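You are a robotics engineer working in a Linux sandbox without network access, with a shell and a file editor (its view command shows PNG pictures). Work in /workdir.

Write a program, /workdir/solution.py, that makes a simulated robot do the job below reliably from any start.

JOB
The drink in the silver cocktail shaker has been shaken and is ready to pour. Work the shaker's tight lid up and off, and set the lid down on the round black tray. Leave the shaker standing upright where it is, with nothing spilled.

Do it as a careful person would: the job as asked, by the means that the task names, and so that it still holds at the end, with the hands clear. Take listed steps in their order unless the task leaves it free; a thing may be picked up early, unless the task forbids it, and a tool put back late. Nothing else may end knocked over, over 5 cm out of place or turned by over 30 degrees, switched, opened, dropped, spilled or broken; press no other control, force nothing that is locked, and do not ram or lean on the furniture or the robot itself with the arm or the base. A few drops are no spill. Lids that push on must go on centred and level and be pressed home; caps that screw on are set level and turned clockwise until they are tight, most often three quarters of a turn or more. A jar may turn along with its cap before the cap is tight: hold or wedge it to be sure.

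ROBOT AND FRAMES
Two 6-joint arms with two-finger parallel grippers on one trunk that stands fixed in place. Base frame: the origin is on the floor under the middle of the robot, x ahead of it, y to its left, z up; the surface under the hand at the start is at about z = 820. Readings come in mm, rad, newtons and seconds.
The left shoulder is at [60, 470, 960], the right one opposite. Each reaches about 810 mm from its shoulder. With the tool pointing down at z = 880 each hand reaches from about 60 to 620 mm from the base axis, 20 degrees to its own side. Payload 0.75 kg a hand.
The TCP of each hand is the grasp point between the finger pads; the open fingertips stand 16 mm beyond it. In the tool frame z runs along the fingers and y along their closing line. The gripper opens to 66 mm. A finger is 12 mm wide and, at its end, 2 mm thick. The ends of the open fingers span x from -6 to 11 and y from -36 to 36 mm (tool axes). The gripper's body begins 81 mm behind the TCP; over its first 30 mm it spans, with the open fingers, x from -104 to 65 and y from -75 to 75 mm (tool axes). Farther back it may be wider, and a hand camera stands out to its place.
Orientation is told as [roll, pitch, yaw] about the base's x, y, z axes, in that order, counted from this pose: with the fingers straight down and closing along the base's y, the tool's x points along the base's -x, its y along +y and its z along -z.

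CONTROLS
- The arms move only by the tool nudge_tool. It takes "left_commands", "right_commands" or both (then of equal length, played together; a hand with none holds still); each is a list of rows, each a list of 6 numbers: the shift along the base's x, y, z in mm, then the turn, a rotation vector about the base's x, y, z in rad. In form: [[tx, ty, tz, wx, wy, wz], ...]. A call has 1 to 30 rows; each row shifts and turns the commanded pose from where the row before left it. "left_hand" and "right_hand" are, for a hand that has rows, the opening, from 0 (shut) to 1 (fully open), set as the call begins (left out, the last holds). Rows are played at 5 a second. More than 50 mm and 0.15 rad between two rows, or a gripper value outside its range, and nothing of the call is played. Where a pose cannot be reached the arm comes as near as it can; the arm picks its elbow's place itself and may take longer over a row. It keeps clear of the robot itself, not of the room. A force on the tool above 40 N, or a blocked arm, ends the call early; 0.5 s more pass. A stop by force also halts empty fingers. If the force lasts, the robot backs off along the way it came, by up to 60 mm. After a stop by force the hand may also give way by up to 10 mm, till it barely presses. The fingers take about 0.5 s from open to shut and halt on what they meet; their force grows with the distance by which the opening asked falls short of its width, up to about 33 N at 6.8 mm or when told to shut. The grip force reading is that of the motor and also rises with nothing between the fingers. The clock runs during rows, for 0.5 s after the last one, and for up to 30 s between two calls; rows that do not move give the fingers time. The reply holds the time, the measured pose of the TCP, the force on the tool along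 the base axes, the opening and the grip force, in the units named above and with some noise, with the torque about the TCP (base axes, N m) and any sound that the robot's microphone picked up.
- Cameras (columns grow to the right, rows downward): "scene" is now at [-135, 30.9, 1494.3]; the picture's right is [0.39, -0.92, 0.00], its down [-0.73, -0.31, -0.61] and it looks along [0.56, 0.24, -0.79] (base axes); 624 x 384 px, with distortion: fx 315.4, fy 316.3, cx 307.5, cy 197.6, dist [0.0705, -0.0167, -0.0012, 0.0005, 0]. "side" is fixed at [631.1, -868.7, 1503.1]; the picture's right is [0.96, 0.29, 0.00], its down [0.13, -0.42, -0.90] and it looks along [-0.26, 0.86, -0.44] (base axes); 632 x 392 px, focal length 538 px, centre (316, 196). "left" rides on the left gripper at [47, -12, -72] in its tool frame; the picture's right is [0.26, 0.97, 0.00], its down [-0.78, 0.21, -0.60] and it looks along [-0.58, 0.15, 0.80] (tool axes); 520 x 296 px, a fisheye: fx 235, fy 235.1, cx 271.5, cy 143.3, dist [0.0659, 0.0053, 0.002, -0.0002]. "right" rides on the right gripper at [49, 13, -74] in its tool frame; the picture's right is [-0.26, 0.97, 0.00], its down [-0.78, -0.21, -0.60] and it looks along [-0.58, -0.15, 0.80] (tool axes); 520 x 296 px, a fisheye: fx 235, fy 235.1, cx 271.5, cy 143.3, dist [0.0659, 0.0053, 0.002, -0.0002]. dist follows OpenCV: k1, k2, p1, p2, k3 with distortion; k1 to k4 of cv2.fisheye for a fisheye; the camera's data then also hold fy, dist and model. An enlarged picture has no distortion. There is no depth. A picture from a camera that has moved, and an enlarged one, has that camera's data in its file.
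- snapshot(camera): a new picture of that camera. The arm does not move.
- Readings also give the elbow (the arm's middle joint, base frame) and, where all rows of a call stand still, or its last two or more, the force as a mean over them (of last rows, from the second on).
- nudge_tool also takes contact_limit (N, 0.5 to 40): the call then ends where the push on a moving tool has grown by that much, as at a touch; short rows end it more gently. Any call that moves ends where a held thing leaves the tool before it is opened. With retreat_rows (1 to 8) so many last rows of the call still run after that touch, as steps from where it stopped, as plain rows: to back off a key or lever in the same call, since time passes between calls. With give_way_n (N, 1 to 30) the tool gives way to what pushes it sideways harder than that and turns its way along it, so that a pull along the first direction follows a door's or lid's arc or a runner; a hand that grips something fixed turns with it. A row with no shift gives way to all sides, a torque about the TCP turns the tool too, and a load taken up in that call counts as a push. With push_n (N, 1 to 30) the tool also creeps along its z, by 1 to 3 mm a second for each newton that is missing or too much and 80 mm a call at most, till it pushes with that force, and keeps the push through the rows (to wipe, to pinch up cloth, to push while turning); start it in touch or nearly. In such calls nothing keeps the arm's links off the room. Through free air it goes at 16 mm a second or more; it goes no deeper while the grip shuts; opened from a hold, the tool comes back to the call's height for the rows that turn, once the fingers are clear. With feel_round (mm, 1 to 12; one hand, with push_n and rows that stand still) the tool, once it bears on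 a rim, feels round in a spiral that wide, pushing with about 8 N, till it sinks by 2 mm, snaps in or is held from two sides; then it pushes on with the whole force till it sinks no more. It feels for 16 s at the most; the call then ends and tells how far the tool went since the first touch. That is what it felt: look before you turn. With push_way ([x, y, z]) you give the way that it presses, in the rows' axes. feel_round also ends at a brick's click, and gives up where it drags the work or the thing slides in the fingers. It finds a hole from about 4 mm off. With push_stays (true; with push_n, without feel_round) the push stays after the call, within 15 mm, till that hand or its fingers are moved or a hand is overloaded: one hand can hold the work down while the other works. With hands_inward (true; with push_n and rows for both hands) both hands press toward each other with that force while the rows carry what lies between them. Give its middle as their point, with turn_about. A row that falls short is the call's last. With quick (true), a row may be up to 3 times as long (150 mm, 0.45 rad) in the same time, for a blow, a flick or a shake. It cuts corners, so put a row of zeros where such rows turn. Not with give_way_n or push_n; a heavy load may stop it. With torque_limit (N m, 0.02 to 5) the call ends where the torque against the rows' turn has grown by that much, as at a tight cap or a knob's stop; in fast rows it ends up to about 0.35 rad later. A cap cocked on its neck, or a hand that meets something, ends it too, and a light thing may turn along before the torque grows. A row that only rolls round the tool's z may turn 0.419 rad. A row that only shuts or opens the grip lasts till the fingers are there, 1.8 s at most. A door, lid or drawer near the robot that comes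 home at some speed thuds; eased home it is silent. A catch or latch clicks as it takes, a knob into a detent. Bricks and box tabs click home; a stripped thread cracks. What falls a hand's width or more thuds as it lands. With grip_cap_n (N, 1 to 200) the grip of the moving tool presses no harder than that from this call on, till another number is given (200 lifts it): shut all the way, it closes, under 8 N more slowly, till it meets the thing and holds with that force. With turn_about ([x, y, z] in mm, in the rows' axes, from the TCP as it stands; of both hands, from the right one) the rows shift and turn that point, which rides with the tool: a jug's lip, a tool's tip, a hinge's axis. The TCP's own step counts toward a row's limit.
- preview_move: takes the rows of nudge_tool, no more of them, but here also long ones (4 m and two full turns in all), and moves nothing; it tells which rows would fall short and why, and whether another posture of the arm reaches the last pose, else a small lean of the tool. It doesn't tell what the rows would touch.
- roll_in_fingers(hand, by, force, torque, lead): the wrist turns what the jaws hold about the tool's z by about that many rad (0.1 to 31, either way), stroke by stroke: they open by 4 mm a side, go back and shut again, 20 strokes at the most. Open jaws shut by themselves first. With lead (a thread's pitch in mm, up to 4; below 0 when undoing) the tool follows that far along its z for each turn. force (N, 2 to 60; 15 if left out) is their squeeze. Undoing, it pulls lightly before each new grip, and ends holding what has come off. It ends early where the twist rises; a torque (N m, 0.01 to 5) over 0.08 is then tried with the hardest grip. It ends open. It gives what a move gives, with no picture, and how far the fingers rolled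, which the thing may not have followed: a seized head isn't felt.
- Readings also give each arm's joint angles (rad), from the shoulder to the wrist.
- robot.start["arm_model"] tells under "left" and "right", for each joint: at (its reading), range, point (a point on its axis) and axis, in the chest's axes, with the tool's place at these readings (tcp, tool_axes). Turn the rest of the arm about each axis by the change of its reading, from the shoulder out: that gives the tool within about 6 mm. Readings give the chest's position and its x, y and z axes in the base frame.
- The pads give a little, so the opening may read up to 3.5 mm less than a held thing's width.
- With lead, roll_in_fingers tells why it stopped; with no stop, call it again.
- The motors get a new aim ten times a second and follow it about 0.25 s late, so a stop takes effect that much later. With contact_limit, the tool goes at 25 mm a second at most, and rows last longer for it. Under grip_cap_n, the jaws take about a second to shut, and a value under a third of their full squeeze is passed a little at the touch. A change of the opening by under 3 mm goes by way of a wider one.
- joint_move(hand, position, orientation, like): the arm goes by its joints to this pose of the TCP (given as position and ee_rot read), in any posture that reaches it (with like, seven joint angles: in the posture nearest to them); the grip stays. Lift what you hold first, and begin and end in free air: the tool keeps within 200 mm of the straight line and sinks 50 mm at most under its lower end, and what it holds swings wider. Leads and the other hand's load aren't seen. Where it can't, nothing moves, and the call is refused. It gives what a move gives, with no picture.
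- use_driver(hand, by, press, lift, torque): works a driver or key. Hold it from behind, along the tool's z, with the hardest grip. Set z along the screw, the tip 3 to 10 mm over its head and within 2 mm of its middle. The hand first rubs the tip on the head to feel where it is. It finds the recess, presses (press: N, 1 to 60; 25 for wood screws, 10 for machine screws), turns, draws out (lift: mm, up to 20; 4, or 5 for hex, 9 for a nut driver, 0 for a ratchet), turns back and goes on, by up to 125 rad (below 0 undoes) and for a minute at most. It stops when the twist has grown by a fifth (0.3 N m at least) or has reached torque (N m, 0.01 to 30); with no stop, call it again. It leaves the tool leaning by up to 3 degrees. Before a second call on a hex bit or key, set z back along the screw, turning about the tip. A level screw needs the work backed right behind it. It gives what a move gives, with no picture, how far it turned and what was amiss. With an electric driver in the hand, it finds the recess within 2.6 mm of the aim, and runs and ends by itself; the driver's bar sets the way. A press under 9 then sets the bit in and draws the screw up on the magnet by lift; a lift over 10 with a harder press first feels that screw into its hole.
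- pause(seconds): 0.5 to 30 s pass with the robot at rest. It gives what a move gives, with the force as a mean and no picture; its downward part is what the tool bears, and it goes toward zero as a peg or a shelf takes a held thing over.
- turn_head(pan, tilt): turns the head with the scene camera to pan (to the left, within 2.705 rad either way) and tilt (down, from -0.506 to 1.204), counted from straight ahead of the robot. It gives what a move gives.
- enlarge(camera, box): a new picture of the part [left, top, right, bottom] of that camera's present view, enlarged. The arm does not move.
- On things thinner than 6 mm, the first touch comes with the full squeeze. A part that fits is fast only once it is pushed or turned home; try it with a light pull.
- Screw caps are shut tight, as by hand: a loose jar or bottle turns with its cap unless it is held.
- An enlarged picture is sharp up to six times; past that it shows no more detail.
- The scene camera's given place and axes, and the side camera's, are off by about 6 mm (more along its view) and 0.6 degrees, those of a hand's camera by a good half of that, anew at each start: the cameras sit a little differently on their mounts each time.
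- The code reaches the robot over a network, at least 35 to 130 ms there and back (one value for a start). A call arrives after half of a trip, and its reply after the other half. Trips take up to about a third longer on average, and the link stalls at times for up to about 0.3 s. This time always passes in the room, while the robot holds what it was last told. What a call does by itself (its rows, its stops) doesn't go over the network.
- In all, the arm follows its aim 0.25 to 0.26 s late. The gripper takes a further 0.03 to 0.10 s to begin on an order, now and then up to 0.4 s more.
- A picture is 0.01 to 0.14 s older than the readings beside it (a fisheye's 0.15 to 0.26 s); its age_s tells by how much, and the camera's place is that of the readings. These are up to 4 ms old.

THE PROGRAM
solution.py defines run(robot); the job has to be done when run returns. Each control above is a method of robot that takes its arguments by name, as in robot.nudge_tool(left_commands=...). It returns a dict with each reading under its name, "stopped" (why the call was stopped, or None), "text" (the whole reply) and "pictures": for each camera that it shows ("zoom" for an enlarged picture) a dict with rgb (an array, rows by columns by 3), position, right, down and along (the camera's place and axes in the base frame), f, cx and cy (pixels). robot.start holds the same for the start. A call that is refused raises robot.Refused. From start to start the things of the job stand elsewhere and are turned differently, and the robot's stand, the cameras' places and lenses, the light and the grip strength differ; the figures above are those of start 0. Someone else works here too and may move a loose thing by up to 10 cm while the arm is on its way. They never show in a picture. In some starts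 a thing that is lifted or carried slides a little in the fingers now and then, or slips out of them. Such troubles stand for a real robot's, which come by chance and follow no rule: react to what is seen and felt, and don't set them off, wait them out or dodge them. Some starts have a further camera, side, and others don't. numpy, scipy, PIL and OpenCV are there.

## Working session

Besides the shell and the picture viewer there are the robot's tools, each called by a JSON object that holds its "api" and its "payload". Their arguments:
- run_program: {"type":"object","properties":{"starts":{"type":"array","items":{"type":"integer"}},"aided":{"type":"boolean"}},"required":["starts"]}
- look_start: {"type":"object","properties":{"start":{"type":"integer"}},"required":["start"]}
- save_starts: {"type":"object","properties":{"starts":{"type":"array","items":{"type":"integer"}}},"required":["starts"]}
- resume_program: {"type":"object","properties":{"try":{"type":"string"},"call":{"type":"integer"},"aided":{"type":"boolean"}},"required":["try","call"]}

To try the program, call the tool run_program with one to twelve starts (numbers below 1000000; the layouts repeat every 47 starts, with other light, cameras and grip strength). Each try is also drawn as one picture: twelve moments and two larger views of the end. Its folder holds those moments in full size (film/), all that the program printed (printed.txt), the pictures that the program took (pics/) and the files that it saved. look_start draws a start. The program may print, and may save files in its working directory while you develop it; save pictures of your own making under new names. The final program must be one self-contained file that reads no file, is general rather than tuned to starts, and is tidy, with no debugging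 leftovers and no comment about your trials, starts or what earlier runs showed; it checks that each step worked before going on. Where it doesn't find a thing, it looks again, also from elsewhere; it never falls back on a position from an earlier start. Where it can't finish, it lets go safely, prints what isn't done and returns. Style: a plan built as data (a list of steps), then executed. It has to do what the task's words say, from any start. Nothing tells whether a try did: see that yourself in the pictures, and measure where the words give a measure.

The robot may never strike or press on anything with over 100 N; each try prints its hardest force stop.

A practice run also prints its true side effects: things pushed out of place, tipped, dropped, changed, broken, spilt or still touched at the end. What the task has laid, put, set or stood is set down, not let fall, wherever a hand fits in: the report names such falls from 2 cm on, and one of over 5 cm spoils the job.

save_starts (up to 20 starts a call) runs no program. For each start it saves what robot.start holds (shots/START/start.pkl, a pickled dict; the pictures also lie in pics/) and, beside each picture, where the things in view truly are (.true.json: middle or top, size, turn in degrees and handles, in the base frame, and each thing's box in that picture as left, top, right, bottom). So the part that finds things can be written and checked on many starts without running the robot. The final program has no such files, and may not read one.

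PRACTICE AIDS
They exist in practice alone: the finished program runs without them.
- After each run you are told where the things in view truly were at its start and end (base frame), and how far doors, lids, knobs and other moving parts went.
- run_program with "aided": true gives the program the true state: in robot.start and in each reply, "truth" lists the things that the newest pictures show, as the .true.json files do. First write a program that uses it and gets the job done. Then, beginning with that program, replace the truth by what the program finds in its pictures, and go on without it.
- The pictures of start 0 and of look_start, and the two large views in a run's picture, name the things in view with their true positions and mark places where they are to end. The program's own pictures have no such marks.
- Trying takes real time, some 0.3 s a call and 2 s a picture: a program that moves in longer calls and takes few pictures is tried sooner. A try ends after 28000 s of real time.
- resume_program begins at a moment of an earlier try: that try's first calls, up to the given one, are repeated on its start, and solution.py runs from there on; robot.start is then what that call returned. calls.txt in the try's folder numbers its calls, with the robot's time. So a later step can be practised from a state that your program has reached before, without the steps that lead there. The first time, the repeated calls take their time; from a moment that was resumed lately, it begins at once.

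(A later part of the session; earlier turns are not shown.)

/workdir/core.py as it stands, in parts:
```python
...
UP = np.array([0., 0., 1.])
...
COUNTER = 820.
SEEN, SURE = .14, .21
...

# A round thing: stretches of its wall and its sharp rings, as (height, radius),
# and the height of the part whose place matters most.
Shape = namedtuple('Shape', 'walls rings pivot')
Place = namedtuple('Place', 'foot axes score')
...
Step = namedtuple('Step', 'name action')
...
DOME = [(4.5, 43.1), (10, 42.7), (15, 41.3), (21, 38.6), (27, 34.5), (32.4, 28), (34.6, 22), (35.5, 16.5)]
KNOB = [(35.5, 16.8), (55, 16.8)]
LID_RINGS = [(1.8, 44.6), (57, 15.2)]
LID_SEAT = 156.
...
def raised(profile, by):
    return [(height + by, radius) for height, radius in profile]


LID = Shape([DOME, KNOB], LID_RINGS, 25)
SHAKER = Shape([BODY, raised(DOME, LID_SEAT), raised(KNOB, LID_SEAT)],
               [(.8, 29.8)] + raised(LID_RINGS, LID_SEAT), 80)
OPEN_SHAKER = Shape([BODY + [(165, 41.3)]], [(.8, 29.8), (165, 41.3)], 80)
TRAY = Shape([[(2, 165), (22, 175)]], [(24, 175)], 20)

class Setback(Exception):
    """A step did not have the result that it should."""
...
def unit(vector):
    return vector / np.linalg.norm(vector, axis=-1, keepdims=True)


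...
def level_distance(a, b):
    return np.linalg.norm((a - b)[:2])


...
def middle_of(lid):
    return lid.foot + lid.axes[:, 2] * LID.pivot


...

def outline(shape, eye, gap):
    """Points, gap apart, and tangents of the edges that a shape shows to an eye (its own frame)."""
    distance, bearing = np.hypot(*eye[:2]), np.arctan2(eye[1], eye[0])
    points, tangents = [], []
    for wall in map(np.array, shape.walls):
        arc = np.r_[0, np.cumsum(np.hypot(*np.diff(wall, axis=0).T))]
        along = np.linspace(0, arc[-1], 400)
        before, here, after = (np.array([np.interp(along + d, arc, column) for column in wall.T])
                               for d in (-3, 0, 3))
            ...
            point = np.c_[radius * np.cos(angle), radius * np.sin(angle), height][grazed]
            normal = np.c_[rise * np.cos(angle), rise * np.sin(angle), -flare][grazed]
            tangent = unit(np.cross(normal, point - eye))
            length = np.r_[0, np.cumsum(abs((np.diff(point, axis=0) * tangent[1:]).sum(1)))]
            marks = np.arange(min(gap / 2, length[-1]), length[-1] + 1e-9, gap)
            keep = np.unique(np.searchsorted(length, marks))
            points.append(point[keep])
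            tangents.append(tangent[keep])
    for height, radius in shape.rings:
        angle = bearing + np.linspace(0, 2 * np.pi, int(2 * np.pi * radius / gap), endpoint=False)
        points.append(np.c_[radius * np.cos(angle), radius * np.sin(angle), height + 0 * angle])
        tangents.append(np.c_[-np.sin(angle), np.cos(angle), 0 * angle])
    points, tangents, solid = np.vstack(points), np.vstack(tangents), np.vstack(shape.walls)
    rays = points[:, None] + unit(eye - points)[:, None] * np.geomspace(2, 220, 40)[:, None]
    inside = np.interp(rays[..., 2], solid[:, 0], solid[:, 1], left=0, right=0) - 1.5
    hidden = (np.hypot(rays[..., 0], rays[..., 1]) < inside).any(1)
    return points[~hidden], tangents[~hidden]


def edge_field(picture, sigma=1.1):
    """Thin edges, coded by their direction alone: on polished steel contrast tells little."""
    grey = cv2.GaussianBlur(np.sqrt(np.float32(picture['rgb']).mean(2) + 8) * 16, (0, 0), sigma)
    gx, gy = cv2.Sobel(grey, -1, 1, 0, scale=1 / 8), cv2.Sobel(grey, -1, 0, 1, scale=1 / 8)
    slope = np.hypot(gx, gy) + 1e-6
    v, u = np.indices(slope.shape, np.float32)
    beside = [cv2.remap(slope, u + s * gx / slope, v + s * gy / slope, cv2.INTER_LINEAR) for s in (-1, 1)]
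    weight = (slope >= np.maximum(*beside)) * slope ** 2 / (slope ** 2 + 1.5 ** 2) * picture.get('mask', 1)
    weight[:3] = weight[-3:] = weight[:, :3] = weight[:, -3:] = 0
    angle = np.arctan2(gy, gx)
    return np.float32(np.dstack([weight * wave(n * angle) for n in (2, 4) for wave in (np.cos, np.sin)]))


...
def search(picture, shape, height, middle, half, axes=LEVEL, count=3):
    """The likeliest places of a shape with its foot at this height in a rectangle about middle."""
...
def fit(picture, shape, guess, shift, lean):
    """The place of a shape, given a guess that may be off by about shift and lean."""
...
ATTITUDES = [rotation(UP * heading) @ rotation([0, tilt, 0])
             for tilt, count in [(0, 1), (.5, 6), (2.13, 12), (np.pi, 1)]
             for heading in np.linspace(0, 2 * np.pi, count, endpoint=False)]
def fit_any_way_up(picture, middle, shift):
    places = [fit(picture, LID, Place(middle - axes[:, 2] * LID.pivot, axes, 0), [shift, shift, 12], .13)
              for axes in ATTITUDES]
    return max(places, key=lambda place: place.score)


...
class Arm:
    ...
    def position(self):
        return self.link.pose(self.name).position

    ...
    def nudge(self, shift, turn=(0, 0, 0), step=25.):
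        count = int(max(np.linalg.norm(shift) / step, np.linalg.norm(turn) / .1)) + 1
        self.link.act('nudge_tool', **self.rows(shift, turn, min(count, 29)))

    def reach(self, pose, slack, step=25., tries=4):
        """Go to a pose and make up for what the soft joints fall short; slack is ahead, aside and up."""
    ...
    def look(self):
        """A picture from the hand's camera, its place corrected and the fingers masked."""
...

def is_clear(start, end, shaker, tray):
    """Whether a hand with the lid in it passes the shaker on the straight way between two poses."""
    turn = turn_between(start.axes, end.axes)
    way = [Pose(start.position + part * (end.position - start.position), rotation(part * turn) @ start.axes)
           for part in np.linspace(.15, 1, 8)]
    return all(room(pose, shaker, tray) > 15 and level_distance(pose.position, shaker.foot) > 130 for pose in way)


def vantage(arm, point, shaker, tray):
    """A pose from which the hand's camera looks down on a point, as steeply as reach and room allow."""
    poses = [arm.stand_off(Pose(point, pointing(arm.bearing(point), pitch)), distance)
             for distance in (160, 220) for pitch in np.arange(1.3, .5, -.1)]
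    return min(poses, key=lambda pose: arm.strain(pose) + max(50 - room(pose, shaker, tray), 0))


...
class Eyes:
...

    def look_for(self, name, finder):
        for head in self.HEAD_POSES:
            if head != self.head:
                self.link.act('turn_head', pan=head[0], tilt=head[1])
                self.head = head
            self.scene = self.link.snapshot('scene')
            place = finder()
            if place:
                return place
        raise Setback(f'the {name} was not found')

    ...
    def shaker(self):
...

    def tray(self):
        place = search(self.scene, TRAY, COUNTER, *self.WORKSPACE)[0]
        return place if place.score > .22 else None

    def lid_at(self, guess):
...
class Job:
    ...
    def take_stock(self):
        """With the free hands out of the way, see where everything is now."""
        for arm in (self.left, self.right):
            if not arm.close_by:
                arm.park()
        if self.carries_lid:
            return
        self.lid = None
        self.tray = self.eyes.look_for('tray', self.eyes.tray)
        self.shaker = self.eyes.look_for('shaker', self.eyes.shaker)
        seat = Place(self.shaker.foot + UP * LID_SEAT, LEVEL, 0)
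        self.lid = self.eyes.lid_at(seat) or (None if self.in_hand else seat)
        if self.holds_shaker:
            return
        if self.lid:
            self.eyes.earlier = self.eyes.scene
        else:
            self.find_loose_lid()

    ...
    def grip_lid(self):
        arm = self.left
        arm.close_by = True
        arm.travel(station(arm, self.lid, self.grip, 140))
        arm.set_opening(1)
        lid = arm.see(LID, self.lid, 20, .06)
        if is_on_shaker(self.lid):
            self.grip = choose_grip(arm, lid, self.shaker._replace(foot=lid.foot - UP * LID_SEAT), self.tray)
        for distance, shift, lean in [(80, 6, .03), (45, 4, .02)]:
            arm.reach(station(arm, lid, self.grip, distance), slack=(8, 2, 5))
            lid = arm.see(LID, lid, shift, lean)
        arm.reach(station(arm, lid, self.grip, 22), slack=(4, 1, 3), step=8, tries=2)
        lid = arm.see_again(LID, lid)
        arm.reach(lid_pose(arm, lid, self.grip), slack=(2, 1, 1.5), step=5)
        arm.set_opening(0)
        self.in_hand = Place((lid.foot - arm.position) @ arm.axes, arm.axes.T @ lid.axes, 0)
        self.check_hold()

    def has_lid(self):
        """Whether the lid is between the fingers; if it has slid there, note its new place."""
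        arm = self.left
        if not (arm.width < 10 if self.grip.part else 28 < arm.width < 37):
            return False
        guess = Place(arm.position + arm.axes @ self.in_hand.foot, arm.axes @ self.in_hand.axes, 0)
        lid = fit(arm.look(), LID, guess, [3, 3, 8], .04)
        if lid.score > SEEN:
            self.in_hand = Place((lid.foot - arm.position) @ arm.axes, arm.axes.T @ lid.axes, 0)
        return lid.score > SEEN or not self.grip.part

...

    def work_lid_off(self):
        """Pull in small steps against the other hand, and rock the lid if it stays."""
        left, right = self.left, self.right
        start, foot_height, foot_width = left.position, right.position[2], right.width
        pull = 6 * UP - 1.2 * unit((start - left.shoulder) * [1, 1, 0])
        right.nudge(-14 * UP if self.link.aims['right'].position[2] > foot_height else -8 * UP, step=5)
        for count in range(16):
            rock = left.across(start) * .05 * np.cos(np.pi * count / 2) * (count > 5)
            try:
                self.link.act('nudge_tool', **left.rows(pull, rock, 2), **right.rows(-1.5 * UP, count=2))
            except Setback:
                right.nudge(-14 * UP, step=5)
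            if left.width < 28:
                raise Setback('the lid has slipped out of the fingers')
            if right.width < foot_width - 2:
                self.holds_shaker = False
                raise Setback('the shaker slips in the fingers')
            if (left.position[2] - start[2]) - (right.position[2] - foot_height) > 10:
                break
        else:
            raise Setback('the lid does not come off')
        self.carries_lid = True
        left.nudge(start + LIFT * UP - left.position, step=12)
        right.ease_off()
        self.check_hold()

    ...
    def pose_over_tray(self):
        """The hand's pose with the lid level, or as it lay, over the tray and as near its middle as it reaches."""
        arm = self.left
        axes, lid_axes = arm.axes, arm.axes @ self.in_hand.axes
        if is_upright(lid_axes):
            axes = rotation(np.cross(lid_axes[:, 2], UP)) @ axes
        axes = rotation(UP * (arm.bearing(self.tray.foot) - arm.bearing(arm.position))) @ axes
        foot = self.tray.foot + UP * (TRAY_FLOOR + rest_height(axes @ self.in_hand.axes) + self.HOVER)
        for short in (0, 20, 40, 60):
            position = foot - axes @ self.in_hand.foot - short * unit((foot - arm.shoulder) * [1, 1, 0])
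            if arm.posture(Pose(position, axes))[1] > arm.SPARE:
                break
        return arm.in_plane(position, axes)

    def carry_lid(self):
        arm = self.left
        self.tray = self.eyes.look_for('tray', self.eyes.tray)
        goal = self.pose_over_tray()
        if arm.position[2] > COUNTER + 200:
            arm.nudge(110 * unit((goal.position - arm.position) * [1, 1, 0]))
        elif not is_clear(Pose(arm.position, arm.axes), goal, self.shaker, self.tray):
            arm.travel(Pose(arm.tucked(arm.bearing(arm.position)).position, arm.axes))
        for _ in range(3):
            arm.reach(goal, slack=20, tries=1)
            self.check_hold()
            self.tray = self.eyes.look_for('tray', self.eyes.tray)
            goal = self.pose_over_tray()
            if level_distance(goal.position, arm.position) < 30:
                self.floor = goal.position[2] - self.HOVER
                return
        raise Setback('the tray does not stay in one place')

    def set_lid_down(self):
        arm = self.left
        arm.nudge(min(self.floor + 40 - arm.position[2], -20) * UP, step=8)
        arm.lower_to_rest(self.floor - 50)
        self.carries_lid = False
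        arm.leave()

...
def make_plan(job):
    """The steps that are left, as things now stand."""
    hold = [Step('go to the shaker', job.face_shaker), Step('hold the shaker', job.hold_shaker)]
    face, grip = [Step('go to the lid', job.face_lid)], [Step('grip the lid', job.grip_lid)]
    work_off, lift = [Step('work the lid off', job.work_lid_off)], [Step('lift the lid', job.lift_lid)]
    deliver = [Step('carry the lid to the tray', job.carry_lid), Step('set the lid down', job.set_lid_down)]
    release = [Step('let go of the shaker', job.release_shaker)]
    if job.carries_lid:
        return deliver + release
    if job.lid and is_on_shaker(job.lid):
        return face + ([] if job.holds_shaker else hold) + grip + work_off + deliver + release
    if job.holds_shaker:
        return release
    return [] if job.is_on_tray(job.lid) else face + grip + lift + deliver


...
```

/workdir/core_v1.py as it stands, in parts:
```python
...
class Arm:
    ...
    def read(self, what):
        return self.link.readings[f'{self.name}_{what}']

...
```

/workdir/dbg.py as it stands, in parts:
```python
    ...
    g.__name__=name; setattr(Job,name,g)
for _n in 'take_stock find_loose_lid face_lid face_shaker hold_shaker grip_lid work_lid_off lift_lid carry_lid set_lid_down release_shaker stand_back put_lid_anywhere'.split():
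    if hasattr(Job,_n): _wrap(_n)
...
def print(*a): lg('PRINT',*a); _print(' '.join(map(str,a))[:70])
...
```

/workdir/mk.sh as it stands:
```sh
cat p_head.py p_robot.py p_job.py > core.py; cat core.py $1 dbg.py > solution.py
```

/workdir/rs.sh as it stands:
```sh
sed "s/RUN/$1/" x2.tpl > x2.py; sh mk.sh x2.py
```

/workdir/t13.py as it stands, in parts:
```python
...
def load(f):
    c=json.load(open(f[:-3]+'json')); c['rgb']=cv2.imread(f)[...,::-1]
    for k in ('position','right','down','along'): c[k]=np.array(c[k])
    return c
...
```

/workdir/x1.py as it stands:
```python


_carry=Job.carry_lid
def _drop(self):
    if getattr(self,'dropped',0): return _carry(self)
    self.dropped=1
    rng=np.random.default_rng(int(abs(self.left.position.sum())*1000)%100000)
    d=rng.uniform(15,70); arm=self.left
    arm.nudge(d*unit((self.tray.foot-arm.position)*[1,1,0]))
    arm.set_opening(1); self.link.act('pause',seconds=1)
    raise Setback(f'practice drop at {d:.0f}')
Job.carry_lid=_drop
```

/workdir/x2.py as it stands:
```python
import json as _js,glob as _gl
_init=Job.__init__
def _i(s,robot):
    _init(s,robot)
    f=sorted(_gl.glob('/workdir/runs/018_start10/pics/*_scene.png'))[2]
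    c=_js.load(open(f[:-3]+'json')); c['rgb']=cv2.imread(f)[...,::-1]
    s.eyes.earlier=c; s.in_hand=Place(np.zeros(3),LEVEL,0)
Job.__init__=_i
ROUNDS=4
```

View /workdir/pics/f.png

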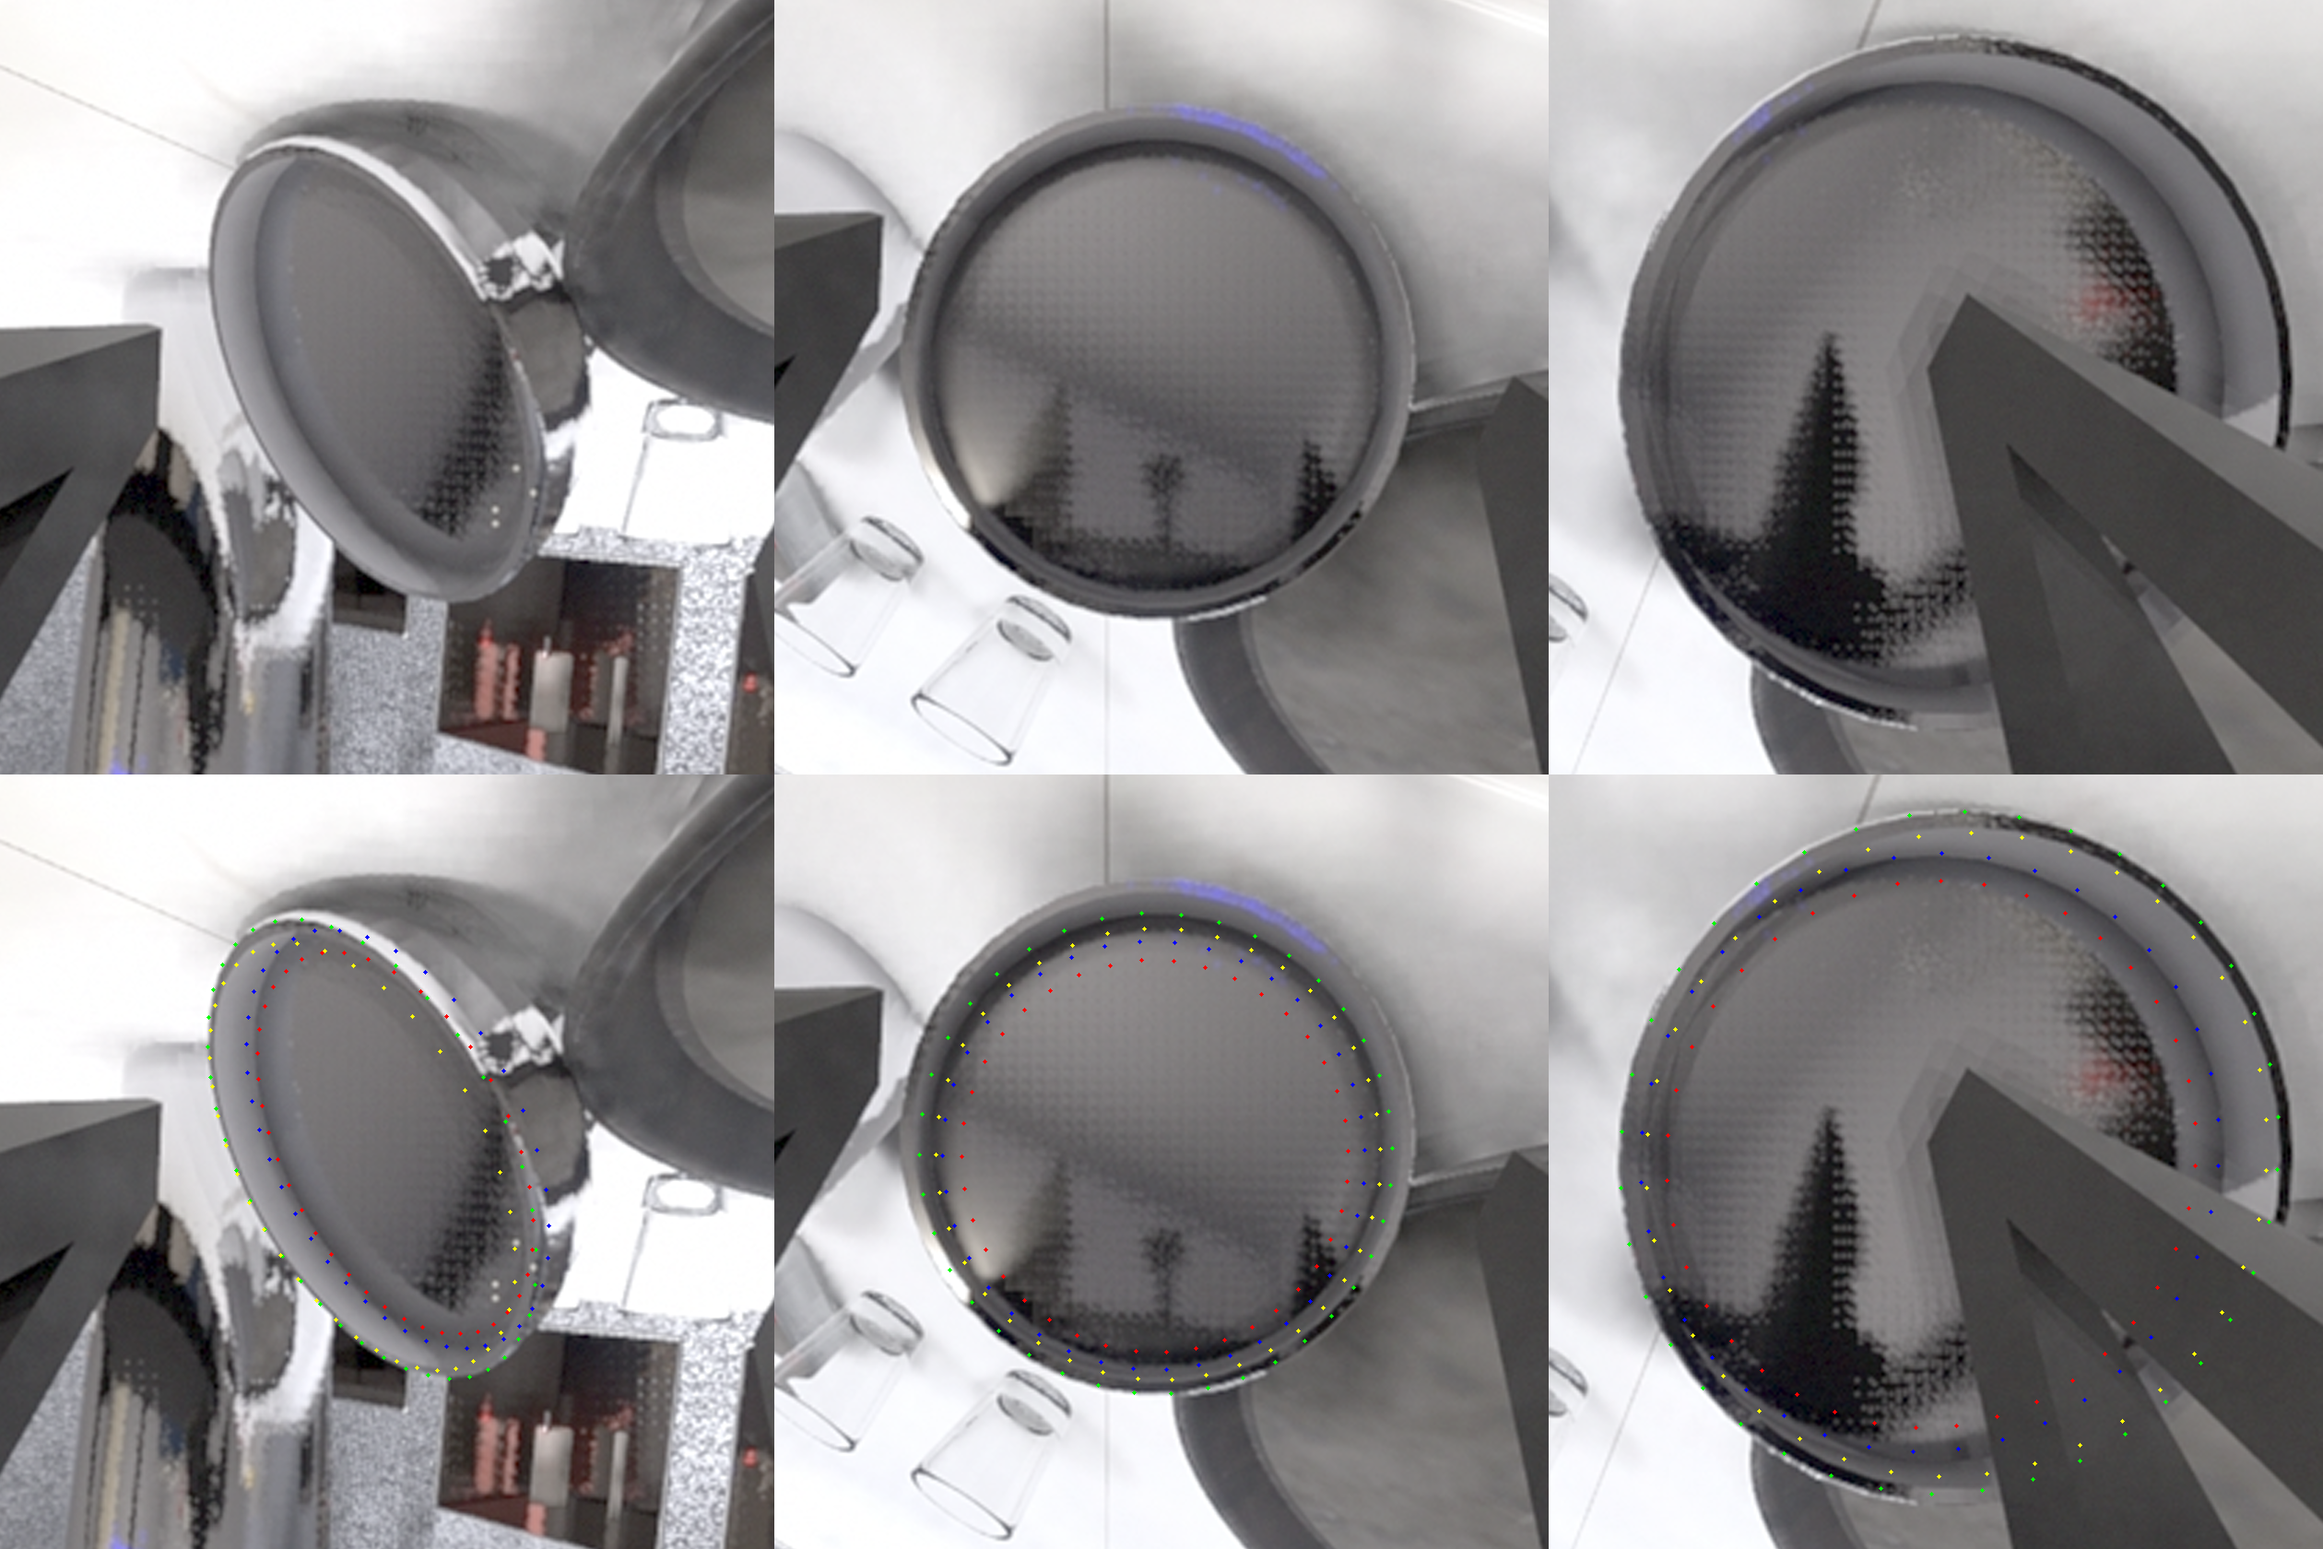

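```bash
cd /workdir && python - <<'E'
s=open('p_head.py').read()
s=s.replace('''# A round thing: stretches of its wall and its sharp rings, as (height, radius),
# and the height of the part whose place matters most.
Shape = namedtuple('Shape', 'walls rings pivot')''','''# A round thing: stretches of its wall, its sharp rings and the inner corner of a recess
# in its foot, as (height, radius), and the height of the part whose place matters most.
Shape = namedtuple('Shape', 'walls rings recesses pivot')''')
s=s.replace("LID = Shape([DOME, KNOB], LID_RINGS, 25)","LID = Shape([DOME, KNOB], LID_RINGS, [(10, 41.3)], 25)")
s=s.replace("raised(LID_RINGS, LID_SEAT), 80)","raised(LID_RINGS, LID_SEAT), [], 80)").replace("(165, 41.3)], 80)","(165, 41.3)], [], 80)").replace("[(24, 175)], 20)","[(24, 175)], [], 20)")
a=s.index("    for height, radius in shape.rings:"); b=s.index("def edge_field")
s=s[:a]+'''    for height, radius in shape.rings:
        point, tangent = circle(height, radius, bearing, gap)
        points.append(point)
        tangents.append(tangent)
    points, tangents, solid = np.vstack(points), np.vstack(tangents), np.vstack(shape.walls)
    rays = points[:, None] + unit(eye - points)[:, None] * np.geomspace(2, 220, 40)[:, None]
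    inside = np.interp(rays[..., 2], solid[:, 0], solid[:, 1], left=0, right=0) - 1.5
    shown = (np.hypot(rays[..., 0], rays[..., 1]) >= inside).all(1)
    points, tangents = points[shown], tangents[shown]
    for height, radius in shape.recesses * int(eye[2] < 0):
        point, tangent = circle(height, radius, bearing, gap)
        shown = np.hypot(*(point + (eye - point) * height / (height - eye[2])).T[:2]) < radius + 1
        points, tangents = np.vstack([points, point[shown]]), np.vstack([tangents, tangent[shown]])
    return points, tangents


'''+s[b:]
s=s.replace('''def outline(shape, eye, gap):''','''def circle(height, radius, start, gap):
    angle = start + np.linspace(0, 2 * np.pi, int(2 * np.pi * radius / gap), endpoint=False)
    cosine, sine, zero = np.cos(angle), np.sin(angle), 0 * angle
    return np.c_[radius * cosine, radius * sine, height + zero], np.c_[-sine, cosine, zero]


def outline(shape, eye, gap):''')
s=s.replace('''    places = [fit(picture, LID, Place(middle - axes[:, 2] * LID.pivot, axes, 0), [shift, shift, 12], .13)
              for axes in ATTITUDES]
    return max(places, key=lambda place: place.score)''','''    """The lid's place near middle; of fits that are about as good, one in which it can rest."""
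    places = []
    for axes in ATTITUDES:
        place = fit(picture, LID, Place(middle - axes[:, 2] * LID.pivot, axes, 0), [shift, shift, 12], .13)
        places.append(place._replace(score=place.score - .1 * abs(place.axes[2, 2] - axes[2, 2])))
    return max(places, key=lambda place: place.score)''')
open('p_head.py','w').write(s)

s=open('p_job.py').read()
a=s.index('def is_clear'); b=s.index('def vantage'); s=s[:a]+s[b:]
s=s.replace('''    def tray(self):
        place = search(self.scene, TRAY, COUNTER, *self.WORKSPACE)[0]
        return place if place.score > .22 else None
''','''    def tray(self, last=None):
        """Where it was last seen, the part of its rim that an arm leaves in view will do."""
        place = search(self.scene, TRAY, COUNTER, *self.WORKSPACE)[0]
        unmoved = last is not None and level_distance(place.foot, last.foot) < 20
        return place if place.score > (.1 if unmoved else .22) else None
''')
s=s.replace('''    def look_for(self, name, finder):''','''    def look_for(self, finder, *hints):''').replace("place = finder()\n","place = finder(*hints)\n").replace("f'the {name} was not found'","f'the {finder.__name__} was not found'")
s=s.replace("self.eyes.look_for('shaker', self.eyes.shaker)","self.eyes.look_for(self.eyes.shaker)")
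s=s.replace("self.eyes.look_for('tray', self.eyes.tray)","self.eyes.look_for(self.eyes.tray)",1)
a=s.index('    def has_lid'); b=s.index('    def work_lid_off')
s=s[:a]+'''    def held_lid(self):
        arm = self.left
        return Place(arm.position + arm.axes @ self.in_hand.foot, arm.axes @ self.in_hand.axes, 0)

    def note_hold(self, lid):
        arm = self.left
        self.in_hand = Place((lid.foot - arm.position) @ arm.axes, arm.axes.T @ lid.axes, 0)

    def has_lid(self):
        return .5 < self.left.width < 12 if self.grip.part else 26 < self.left.width < 38

    def check_hold(self):
        """Make sure that the lid is between the fingers; if it has slid there, note its new place."""
        if not self.has_lid():
            raise Setback('the lid is not in the fingers')
        lid = fit(self.left.look(), LID, self.held_lid(), [3, 3, 8], .04)
        if lid.score > SEEN:
            self.note_hold(lid)

'''+s[b:]
s=s.replace("        self.in_hand = Place((lid.foot - arm.position) @ arm.axes, arm.axes.T @ lid.axes, 0)\n        self.check_hold()","        self.note_hold(lid)\n        self.check_hold()")
s=s.replace("axes, lid_axes = arm.axes, arm.axes @ self.in_hand.axes","axes, lid_axes = arm.axes, self.held_lid().axes")
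a=s.index('    def carry_lid'); b=s.index('    def set_lid_down')
s=s[:a]+'''    def clear_shaker(self):
        """Where the shaker stands between the lid and the tray, take the lid over it."""
        middle = middle_of(self.held_lid())
        way = unit((self.tray.foot - middle) * [1, 1, 0])
        ahead, aside = (self.shaker.foot - middle) @ np.c_[way, np.cross(UP, way)]
        if ahead > -50 and abs(aside) < 105:
            if middle[2] < COUNTER + 200:
                self.left.nudge((COUNTER + 245 - middle[2]) * UP, step=15)
            self.left.nudge((ahead + 110) * way)

    def carry_lid(self):
        arm = self.left
        for _ in range(4):
            goal = self.pose_over_tray()
            arm.reach(goal, slack=20, tries=1)
            self.check_hold()
            self.tray = self.eyes.look_for(self.eyes.tray, self.tray)
            goal = self.pose_over_tray()
            if level_distance(goal.position, arm.position) < 30:
                self.floor = goal.position[2] - self.HOVER
                return
        raise Setback('the tray does not stay in one place')

'''+s[b:]
s=s.replace("            goal = self.pose_over_tray()\n            arm.reach(goal, slack=20, tries=1)","            arm.reach(self.pose_over_tray(), slack=20, tries=1)")
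s=s.replace("    deliver = [Step('carry the lid to the tray', job.carry_lid), Step('set the lid down', job.set_lid_down)]","    deliver = [Step('clear the shaker', job.clear_shaker), Step('carry the lid to the tray', job.carry_lid),\n               Step('set the lid down', job.set_lid_down)]")
s=s.replace("        if self.carries_lid:\n            self.left.nudge(-20","        if self.carries_lid and self.has_lid():\n            self.left.nudge(-20")
open('p_job.py','w').write(s)
s=open('dbg.py').read().replace("lift_lid carry_lid","lift_lid clear_shaker carry_lid"); open('dbg.py','w').write(s)
s=open('x1.py').read().replace("carry_lid","clear_shaker").replace("uniform(15,70)","uniform(15,150)"); open('x1.py','w').write(s)
E
sh rs.sh 018_start23
cat > t14.py <<'E'
import pickle
from core import *
import core
np.set_printoptions(precision=1,suppress=True,linewidth=200)
L=pickle.load(open('runs/019_start10/log.pkl','rb'))
for f in L['fits']:
    if f['n'] in (16,18,21,24,27,30):
        p=fit(f['pic'],LID,Place(*f['guess']),f['shift'],f['lean']); a=p.axes[:,2]
        print(f['n'],round(p.score,3),middle_of(p),np.degrees(np.arccos(a[2])).round(),np.degrees(np.arctan2(a[1],a[0])).round())
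    if f['n']==10:
        for A in ATTITUDES:
            p=fit(f['pic'],LID,Place(f['guess'][0]-A[:,2]*25,A,0),[30,30,12],.13);a=p.axes[:,2]
            print('   ',round(p.score,3),middle_of(p),np.degrees(np.arccos(a[2])).round(),np.degrees(np.arctan2(a[1],a[0])).round())
E
python t14.py
```

```text
    0.197 [408.9 109.9 852.1] 19.0 82.0
    0.163 [414.7 101.8 838.1] 12.0 61.0
    0.185 [396.3 118.5 862.6] 25.0 100.0
    0.171 [394.3 118.  860.1] 31.0 117.0
    0.162 [386.2 110.1 861.5] 32.0 167.0
    0.143 [404.8  96.4 847.2] 22.0 -164.0
    0.121 [401.1  98.  857.4] 9.0 -96.0
    0.311 [401.2 112.3 852. ] 122.0 -18.0
    0.173 [403.2 110.2 847.6] 126.0 -2.0
    0.134 [432.9 173.6 841.4] 108.0 80.0
    0.133 [432.6 173.7 841.5] 108.0 80.0
    0.131 [407.8 115.5 817.6] 117.0 113.0
    0.127 [390.7 111.2 838.7] 95.0 147.0
    0.123 [406.6  74.7 864.3] 132.0 -176.0
    0.156 [376.6 154.5 848.4] 103.0 -138.0
    0.232 [399.7  99.2 839.3] 137.0 -90.0
    0.246 [401.1  99.5 838.9] 138.0 -86.0
    0.253 [402.4  98.5 838.2] 137.0 -83.0
    0.312 [401.2 112.4 852. ] 122.0 -19.0
    0.159 [401.9  99.6 837.3] 160.0 -81.0
16 0.306 [404.1 110.1 852.5] 125.0 -21.0
18 0.265 [409.5 110.3 850.3] 117.0 -23.0
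21 0.284 [406.3 111.  851.8] 124.0 -25.0
24 0.288 [407.1 111.5 851.3] 124.0 -23.0
27 0.202 [404.3 114.5 853.3] 124.0 -19.0
30 0.199 [401.8 119.2 911.1] 127.0 -14.0
```

{"api": "resume_program", "payload": {"try": "018_start23", "call": 77, "aided": true}}

```text
start 23: the program ran to its end; ended at 218 s after 74 calls; force stops 0; side effects: none; picture: runs/020_start23/film.png
truly, at the start (base frame, mm): cocktail shaker middle [559.0, -79.0, 903.0], turned 129.0 degrees; round tray middle [585.0, 322.0, 832.0], turned -96.0 degrees; shaker lid middle [559.0, -79.0, 1005.0], turned 129.0 degrees; cocktail cherry middle [679.0, -202.0, 833.0], turned 60.0 degrees; cocktail cherry middle [679.0, -134.0, 833.0], turned -40.0 degrees; garnish dish middle [695.0, -170.0, 835.0], turned -88.0 degrees; cocktail cherry middle [711.0, -236.0, 833.0], turned 110.0 degrees; cocktail cherry middle [711.0, -168.0, 833.0], turned 10.0 degrees
truly, at the end (base frame, mm): cocktail shaker middle [568.0, -79.0, 903.0], turned 123.0 degrees; round tray middle [585.0, 322.0, 832.0], turned -96.0 degrees; shaker lid middle [619.0, 344.0, 853.0], turned 110.0 degrees; sugar glass middle [480.0, 620.0, 855.0], turned -90.0 degrees; teaspoon middle [625.0, 620.0, 827.0], turned -10.0 degrees; cocktail glass middle [770.0, 620.0, 890.0], turned -90.0 degrees; shot glass middle [685.0, 80.0, 850.0], turned -90.0 degrees; shot glass middle [685.0, 0.0, 850.0], turned -90.0 degrees; bar spoon middle [655.0, -490.0, 824.0], turned -88.0 degrees
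truly, parts that move: right glass cupboard door turns from 0 (shut) to 108 (open) degrees: 0 at the start, 0 to 0 on the way, 0 at the end
Done: the lid rests on the tray and the shaker stands open.
```

```bash
cd /workdir && grep -vE '^    T|>> look|snapshot|enlarge' runs/020_start23/log.txt | cut -c1-150 | paste -sd' ' | sed 's/ \[\([0-9]*\)\] /\n[\1] /g; s/ =====/\n=====/g; s/ >>/\n  >>/g' | sed 's/nudge_tool//; s/  */ /g' | cut -c1-170; sh rs.sh 018_start7
```

```text
===== stand_back
===== take_stock
[1] turn_head t=109.5
 >> search 20 [ 0. 0. 100.] [([590, 330], 0.49), ([545, 330], 0.14), ([535, -440], 0.11)]
 >> search 80 [ 0. 0. 100.] [([590, -75], 0.17), ([450, 0], 0.14), ([410, 540], 0.11)]
 >> search 80 [ 0. 0. 100.] [([580, -75], 0.34), ([445, 5], 0.18), ([405, 535], 0.15)]
 >> fit 0.357 [569.5 -75.7 906.6] d [-10.5 -0.7 6.6] tilt [ 0.2 -0.3]
 >> fit 0.153 [ 582.2 -78.9 1008.7] d [12.9 -3.5 1.1] tilt [-1. 3.6]
===== find_loose_lid
 >> search 25 [ 0. 0. 100.] [([615, 10], 0.29), ([575, -70], 0.05), ([710, 70], 0.05)]
 >> fit 0.152 [621.3 6. 840.8] d [ 6.3 -4. -4.2] tilt [-15.5 -7.7]
[7] joint_move t=116.9 l c[ 314.1 259.4 1160. ] p[ 316.1 259.6 1152.2] F[ 1.2 0.4 -4.5] w65.6 g0.1 q[ 0. 56. 0.]
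[8] joint_move t=119.0 l c[525.7 84. 955.2] p[522.8 85.2 945.6] F[-19.8 14.8 -5.3] w65.6 g0.0 q[ 0. 65. 0.]
[9] pause t=120.0
 >> any 0.301 [588.3 9.7 847.1] tilt 121.0 head 5.0
 >> any 0.297 [588.2 10.1 847.2] tilt 121.0 head 5.0
 >> any 0.247 [592.7 4.7 842.6] tilt 124.0 head -5.0
 >> any 0.22 [577.9 -1. 852. ] tilt 119.0 head -81.0
===== face_lid
 >> grip 40.0 -1 -1 cost 1.06 lid [566.9 8. 860. ] [ 85. 7. -52.]
[11] joint_move t=138.5 l c[ 313.8 259.1 1160. ] p[ 319. 255.7 1152.8] F[10.1 -7.1 7.5] w65.6 g0.1 q[ 0. 85. 0.]
[12] joint_move t=140.5 l c[ 335.4 288.2 1160. ] p[ 337.1 285.6 1153.3] F[ 6.3 -6.6 9.1] w65.6 g0.0 q[ -0. 57. -94.]
[13] joint_move t=142.1 l c[516.9 168.4 977.9] p[512. 171. 969.1] F[-10.5 8.5 0.3] w65.6 g0.1 q[ -0. 15. -94.]
===== grip_lid
[14] joint_move t=143.1 l c[532.8 119.5 946.6] p[530.2 123.9 937.9] F[-12.4 9.1 -1.1] w65.6 g0.0 q[ 0. 15. -92.]
[15] t=144.6 l c[0. 0. 0.] p[530.8 123.4 937.9] F[-12.5 9.1 -1. ] w65.6 g0.0 q[ 0. 15. -92.]
 >> fit 0.277 [583.7 1.7 845.7] d [-4.6 -8. -1.4] tilt [48.6 1.8]
[17] t=146.9 l c[ 11.4 -57.1 -27.8] p[541.4 67.1 907.5] F[-13.2 10.8 2.9] w65.6 g0.0 q[ -0. 15. -90.]
 >> fit 0.247 [583.5 2.5 846.8] d [-0.1 0.8 1.1] tilt [48.4 2.2]
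[19] t=149.2 l c[ 28.9 -44.3 14.9] p[572.3 22.3 922.8] F[-15.7 15.8 -0.2] w65.6 g0.1 q[ -1. 21. -88.]
 >> fit 0.249 [584.8 1.2 847.2] d [ 1.3 -1.3 0.4] tilt [48.3 2.5]
[21] t=151.5 l c[ 4.8 -18.8 -13.1] p[575.7 2.7 909.2] F[-18. 16.8 -0.3] w65.6 g0.0 q[ -1. 23. -87.]
[22] t=152.4 l c[1.1 1.2 0. ] p[575.8 2.5 908.9] F[-15.1 13.7 0. ] w65.6 g0.0 q[ -1. 23. -87.]
[23] t=153.4 l c[1.1 1.2 0. ] p[575.9 2. 908.4] F[-11.7 10.3 1.8] w65.6 g0.0 q[ -0. 23. -87.]
 >> fit 0.266 [584. 1.8 847.2] d [-0.8 0.7 0. ] tilt [48.5 2.1]
[25] t=155.9 l c[ 5. -15.5 -11.2] p[583.3 -11.5 899.2] F[-19.7 18.4 0.5] w65.6 g0.1 q[ 0. 25. -88.]
[26] t=156.9 l c[-2.1 -2.2 -2. ] p[581.4 -13.2 895.4] F[-15.4 15.5 2.5] w65.6 g0.2 q[ -1. 25. -87.]
[27] t=157.8 l c[0. 0. 1.8] p[581.3 -13.3 895.2] F[-6.7 6.1 0.7] w65.6 g0.1 q[ -1. 25. -87.]
[28] t=158.8 l c[0. 0. 2.] p[581.2 -13.3 895.1] F[-9.5 8.9 -0.8] w65.6 g0.0 q[ -1. 25. -87.]
[29] t=159.9 l c[0. 0. 2.1] p[580.7 -13.3 894.3] F[-1.4 0.6 0.6] w65.6 g0.0 q[ -0. 25. -87.]
[30] t=161.8 l c[0. 0. 0.] p[581.9 -13.9 899.5] F[-3.3 3.9 1.7] w1.0 g33.4 q[ 0. 25. -88.]
 >> fit 0.246 [587.5 -1.1 844.7] d [ 3.5 -2.9 -2.5] tilt [47.9 4.3]
===== lift_lid
[32] t=163.9 l c[-1.1 2.1 -8. ] p[582.4 -14.4 899.2] F[ 14.3 -13.4 8. ] w1.1 g32.7 q[ 0. 23. -89.]
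[33] t=166.9 l c[ 0. 0. 80.] p[580.6 -11.5 940. ] F[ 0.1 1.2 -8.6] w0.9 g33.2 q[ -0. 36. -87.]
 >> fit 0.261 [584.3 6.2 888.9] d [0.4 3.1 3.5] tilt [48.2 5.4]
===== clear_shaker
===== carry_lid
[35] t=171.4 l c[ 31.9 336.1 47.5] p[ 616.1 319.1 1007.1] F[17.4 -4.9 -1.5] w0.9 g33.4 q[ -0. 23. -87.]
 >> fit 0.26 [612.9 334.5 953.5] d [ 0.5 -1.3 -2.1] tilt [39.9 26.7]
 >> search 20 [ 0. 0. 100.] [([590, 330], 0.44), ([545, 330], 0.15), ([665, 695], 0.12)]
===== set_lid_down
[38] t=175.7 l c[ 0. 0. -57.2] p[613.1 321.3 971.7] F[ 3.5 -0.7 6.4] w0.9 g32.5 q[ -1. 14. -87.]
[39] t=176.9 l c[ 0. 0. -5.] p[612.6 321.5 966.4] F[ 3.8 -0.6 6.5] w0.9 g33.6 q[ -1. 13. -87.]
[40] t=178.0 l c[ 0. 0. -5.] p[612.7 321.3 961.1] F[ 3.7 -0.1 5.8] w0.9 g33.1 q[ -1. 12. -87.]
[41] t=179.2 l c[ 0. 0. -5.] p[613.4 321.5 955.1] F[ 2.7 -1.5 5.5] w0.9 g33.1 q[ -1. 11. -87.]
[42] t=180.4 l c[ 0. 0. -5.] p[613.8 321.7 950.6] F[3. 0. 6.2] w0.9 g32.7 q[ -1. 10. -86.]
[43] t=181.5 l c[ 0. 0. -5.] p[612.6 321.7 945.7] F[3.7 0.4 6.3] w0.9 g33.0 q[ -1. 10. -86.]
[44] t=182.7 l c[ 0. 0. -5.] p[612.7 321.7 940.8] F[ 3.7 -0.7 5.4] w0.9 g32.9 q[ -1. 9. -87.]
[45] t=183.9 l c[ 0. 0. -5.] p[613.5 321.5 935.1] F[ 3.3 -3.2 5.3] w0.9 g32.8 q[ -1. 8. -87.]
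[46] t=185.0 l c[ 0. 0. -5.] p[612.8 321.7 930.6] F[2.9 0.3 6.4] w0.9 g33.1 q[ -1. 7. -86.]
[47] t=186.2 l c[ 0. 0. -5.] p[612.3 321.9 926.3] F[ 3.5 -0.2 5.7] w0.9 g32.7 q[ -2. 6. -86.]
[48] t=187.4 l c[ 0. 0. -5.] p[612.1 321.8 920.8] F[ 4. -0.8 5.7] w0.9 g33.0 q[ -2. 6. -86.]
[49] t=188.5 l c[ 0. 0. -5.] p[612.9 321.8 916. ] F[ 2.9 -1.7 5.3] w0.9 g32.6 q[ -2. 5. -86.]
[50] t=189.7 l c[ 0. 0. -5.] p[612.7 321.8 911. ] F[ 3.2 -1. 5. ] w0.9 g33.3 q[ -2. 4. -86.]
[51] t=190.9 l c[ 0. 0. -5.] p[613.6 321.9 905.8] F[ 3.6 -0.4 6.3] w0.9 g32.6 q[ -2. 3. -85.]
[52] t=192.0 l c[ 0. 0. -5.] p[614.3 321.9 905.5] F[ 2.4 -1.6 8.4] w1.0 g33.3 q[ -4. 2. -84.]
[53] t=193.2 l c[ 0. 0. -5.] p[615.5 321.7 904.4] F[ 3.8 -1. 10.3] w1.1 g33.3 q[ -5. 1. -83.]
[54] t=194.4 l c[ 0. 0. -5.] p[616.6 321. 904.1] F[ 2.2 -0.9 13.1] w1.3 g33.2 q[ -6. 1. -82.]
[55] t=195.7 l c[ 2.8 -1.2 14.3] p[616.5 321.1 904.4] F[-3.1 1.2 1.7] w1.4 g33.1 q[ -6. 2. -83.]
[56] t=197.9 l c[0. 0. 0.] p[614.5 320.3 902.4] F[-3.2 -0.1 2.2] w65.6 g0.1 q[ 1. 3. -89.]
[57] t=198.9 l c[0. 0. 4.] p[613.2 320.5 900.8] F[-8.2 1.2 -0.6] w65.6 g0.0 q[ 3. 4. -91.]
[58] t=199.8 l c[0. 0. 4.] p[612.1 320.8 899.5] F[-7.7 2.2 -3.9] w65.6 g0.1 q[ 3. 5. -91.]
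[59] t=200.8 l c[0. 0. 4.] p[611.7 321. 899.1] F[-5.1 1.6 -6.6] w65.6 g0.1 q[ 2. 5. -90.]
[60] t=201.8 l c[0. 0. 4.] p[611.7 321.2 899.4] F[-3. 1.3 -7.3] w65.6 g0.1 q[ 1. 6. -89.]
[61] t=202.7 l c[0. 0. 4.] p[611. 321.2 900.9] F[-0.5 -1. -9.9] w65.6 g0.1 q[ 1. 6. -89.]
[62] t=204.5 l c[-14.3 14.9 17.1] p[601.2 334.3 926. ] F[15.3 -3.7 -4.8] w65.6 g0.1 q[ 0. 7. -88.]
[63] t=206.2 l c[-40.1 41.7 84.4] p[ 564.6 375.2 1013.4] F[14.9 -5.6 -2. ] w65.6 g0.0 q[ -0. 19. -90.]
===== stand_back
===== take_stock
[64] joint_move t=208.2 l c[ 384.3 409.1 1160. ] p[ 388.6 408.2 1154. ] F[ 9.9 -0.6 5.3] w65.6 g0.1 q[-0. 56. -0.]
[65] joint_move t=209.1 l c[ 390. 470. 1160.] p[ 393.6 468.4 1153.1] F[ 9.7 -1.4 5. ] w65.6 g0.0 q[ 0. 56. -0.]
 >> search 20 [ 0. 0. 100.] [([590, 330], 0.49), ([545, 330], 0.14), ([535, -445], 0.11)]
 >> search 80 [ 0. 0. 100.] [([590, -75], 0.18), ([470, 275], 0.12), ([410, 540], 0.11)]
 >> search 80 [ 0. 0. 100.] [([580, -75], 0.35), ([405, 535], 0.16), ([200, 635], 0.14)]
 >> fit 0.355 [569.4 -75.8 906.6] d [-10.6 -0.8 6.6] tilt [ 0.2 -0.3]
 >> fit 0.154 [ 582.4 -79.1 1008.4] d [13.3 -3.7 0.7] tilt [-0.7 3.4]
===== find_loose_lid
 >> search 25 [ 0. 0. 100.] [([650, 355], 0.21), ([610, 380], 0.09), ([580, 415], 0.05)]
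 >> fit 0.159 [651.4 356.1 853.3] d [1.4 1.1 8.3] tilt [-18.6 -10.3]
[71] joint_move t=215.4 l c[ 383.9 406.9 1160. ] p[ 387.3 409.1 1152.1] F[ 3.5 -0.1 -0.9] w65.6 g0.1 q[ 1. 57. -1.]
[72] joint_move t=217.1 l c[547.5 375. 966.3] p[544.6 376.7 959.8] F[-16.9 3.5 -4.1] w65.6 g0.1 q[-0. 61. 0.]
[73] pause t=218.2
 >> any 0.214 [629. 347. 838.1] tilt 120.0 head 42.0
 >> any 0.214 [660.2 314.6 837.3] tilt 36.0 head -14.0
 >> any 0.212 [662.2 313.7 835.6] tilt 36.0 head -16.0
 >> any 0.212 [628.6 347.2 838.5] tilt 119.0 head 42.0 PRINT Done: the lid rests on the tray and the shaker stands open.
```

{"api": "resume_program", "payload": {"try": "018_start7", "call": 73, "aided": true}}

```text
start 7: the program ran to its end; ended at 262 s after 43 calls; force stops 0; side effects: none; picture: runs/021_start7/film.png
truly, at the start (base frame, mm): cocktail shaker middle [446.0, -65.0, 903.0], turned -99.0 degrees; round tray middle [590.0, 308.0, 832.0], turned 92.0 degrees; shaker lid middle [446.0, -65.0, 1005.0], turned -99.0 degrees; cocktail cherry middle [629.0, -184.0, 833.0], turned -40.0 degrees; cocktail cherry middle [629.0, -252.0, 833.0], turned 60.0 degrees; garnish dish middle [645.0, -220.0, 835.0], turned -88.0 degrees; cocktail cherry middle [661.0, -218.0, 833.0], turned 10.0 degrees; cocktail cherry middle [661.0, -150.0, 833.0], turned -90.0 degrees
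truly, at the end (base frame, mm): cocktail shaker middle [448.0, -61.0, 903.0], turned -101.0 degrees; round tray middle [590.0, 308.0, 832.0], turned 92.0 degrees; shaker lid middle [502.0, 35.0, 849.0], turned -38.0 degrees; shot glass middle [678.0, 60.0, 850.0], turned -90.0 degrees; shot glass middle [678.0, -20.0, 850.0], turned -90.0 degrees; cocktail cherry middle [661.0, -150.0, 833.0], turned -90.0 degrees; cocktail cherry middle [629.0, -184.0, 833.0], turned -40.0 degrees; bar spoon middle [605.0, -540.0, 824.0], turned -88.0 degrees; garnish dish middle [645.0, -220.0, 835.0], turned -88.0 degrees; cocktail cherry middle [661.0, -218.0, 833.0], turned 10.0 degrees; muddler middle [665.0, -520.0, 834.0], turned -93.0 degrees; cocktail cherry middle [629.0, -252.0, 833.0], turned 60.0 degrees
truly, parts that move: ice bucket handle turns from 93 (shut) to -93 (open) degrees: 93 at the start, 93 to 93 on the way, 93 at the end; right glass cupboard door turns from 0 (shut) to 108 (open) degrees: 0 at the start, 0 to 0 on the way, 0 at the end
Could not go to the lid: the lid lies where the hand cannot take it
Could not go to the lid: the lid lies where the hand cannot take it
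Could not go to the lid: the lid lies where the hand cannot take it
Could not go to the lid: the lid lies where the hand cannot take it
Not done: the lid was not seen resting on the tray.
```

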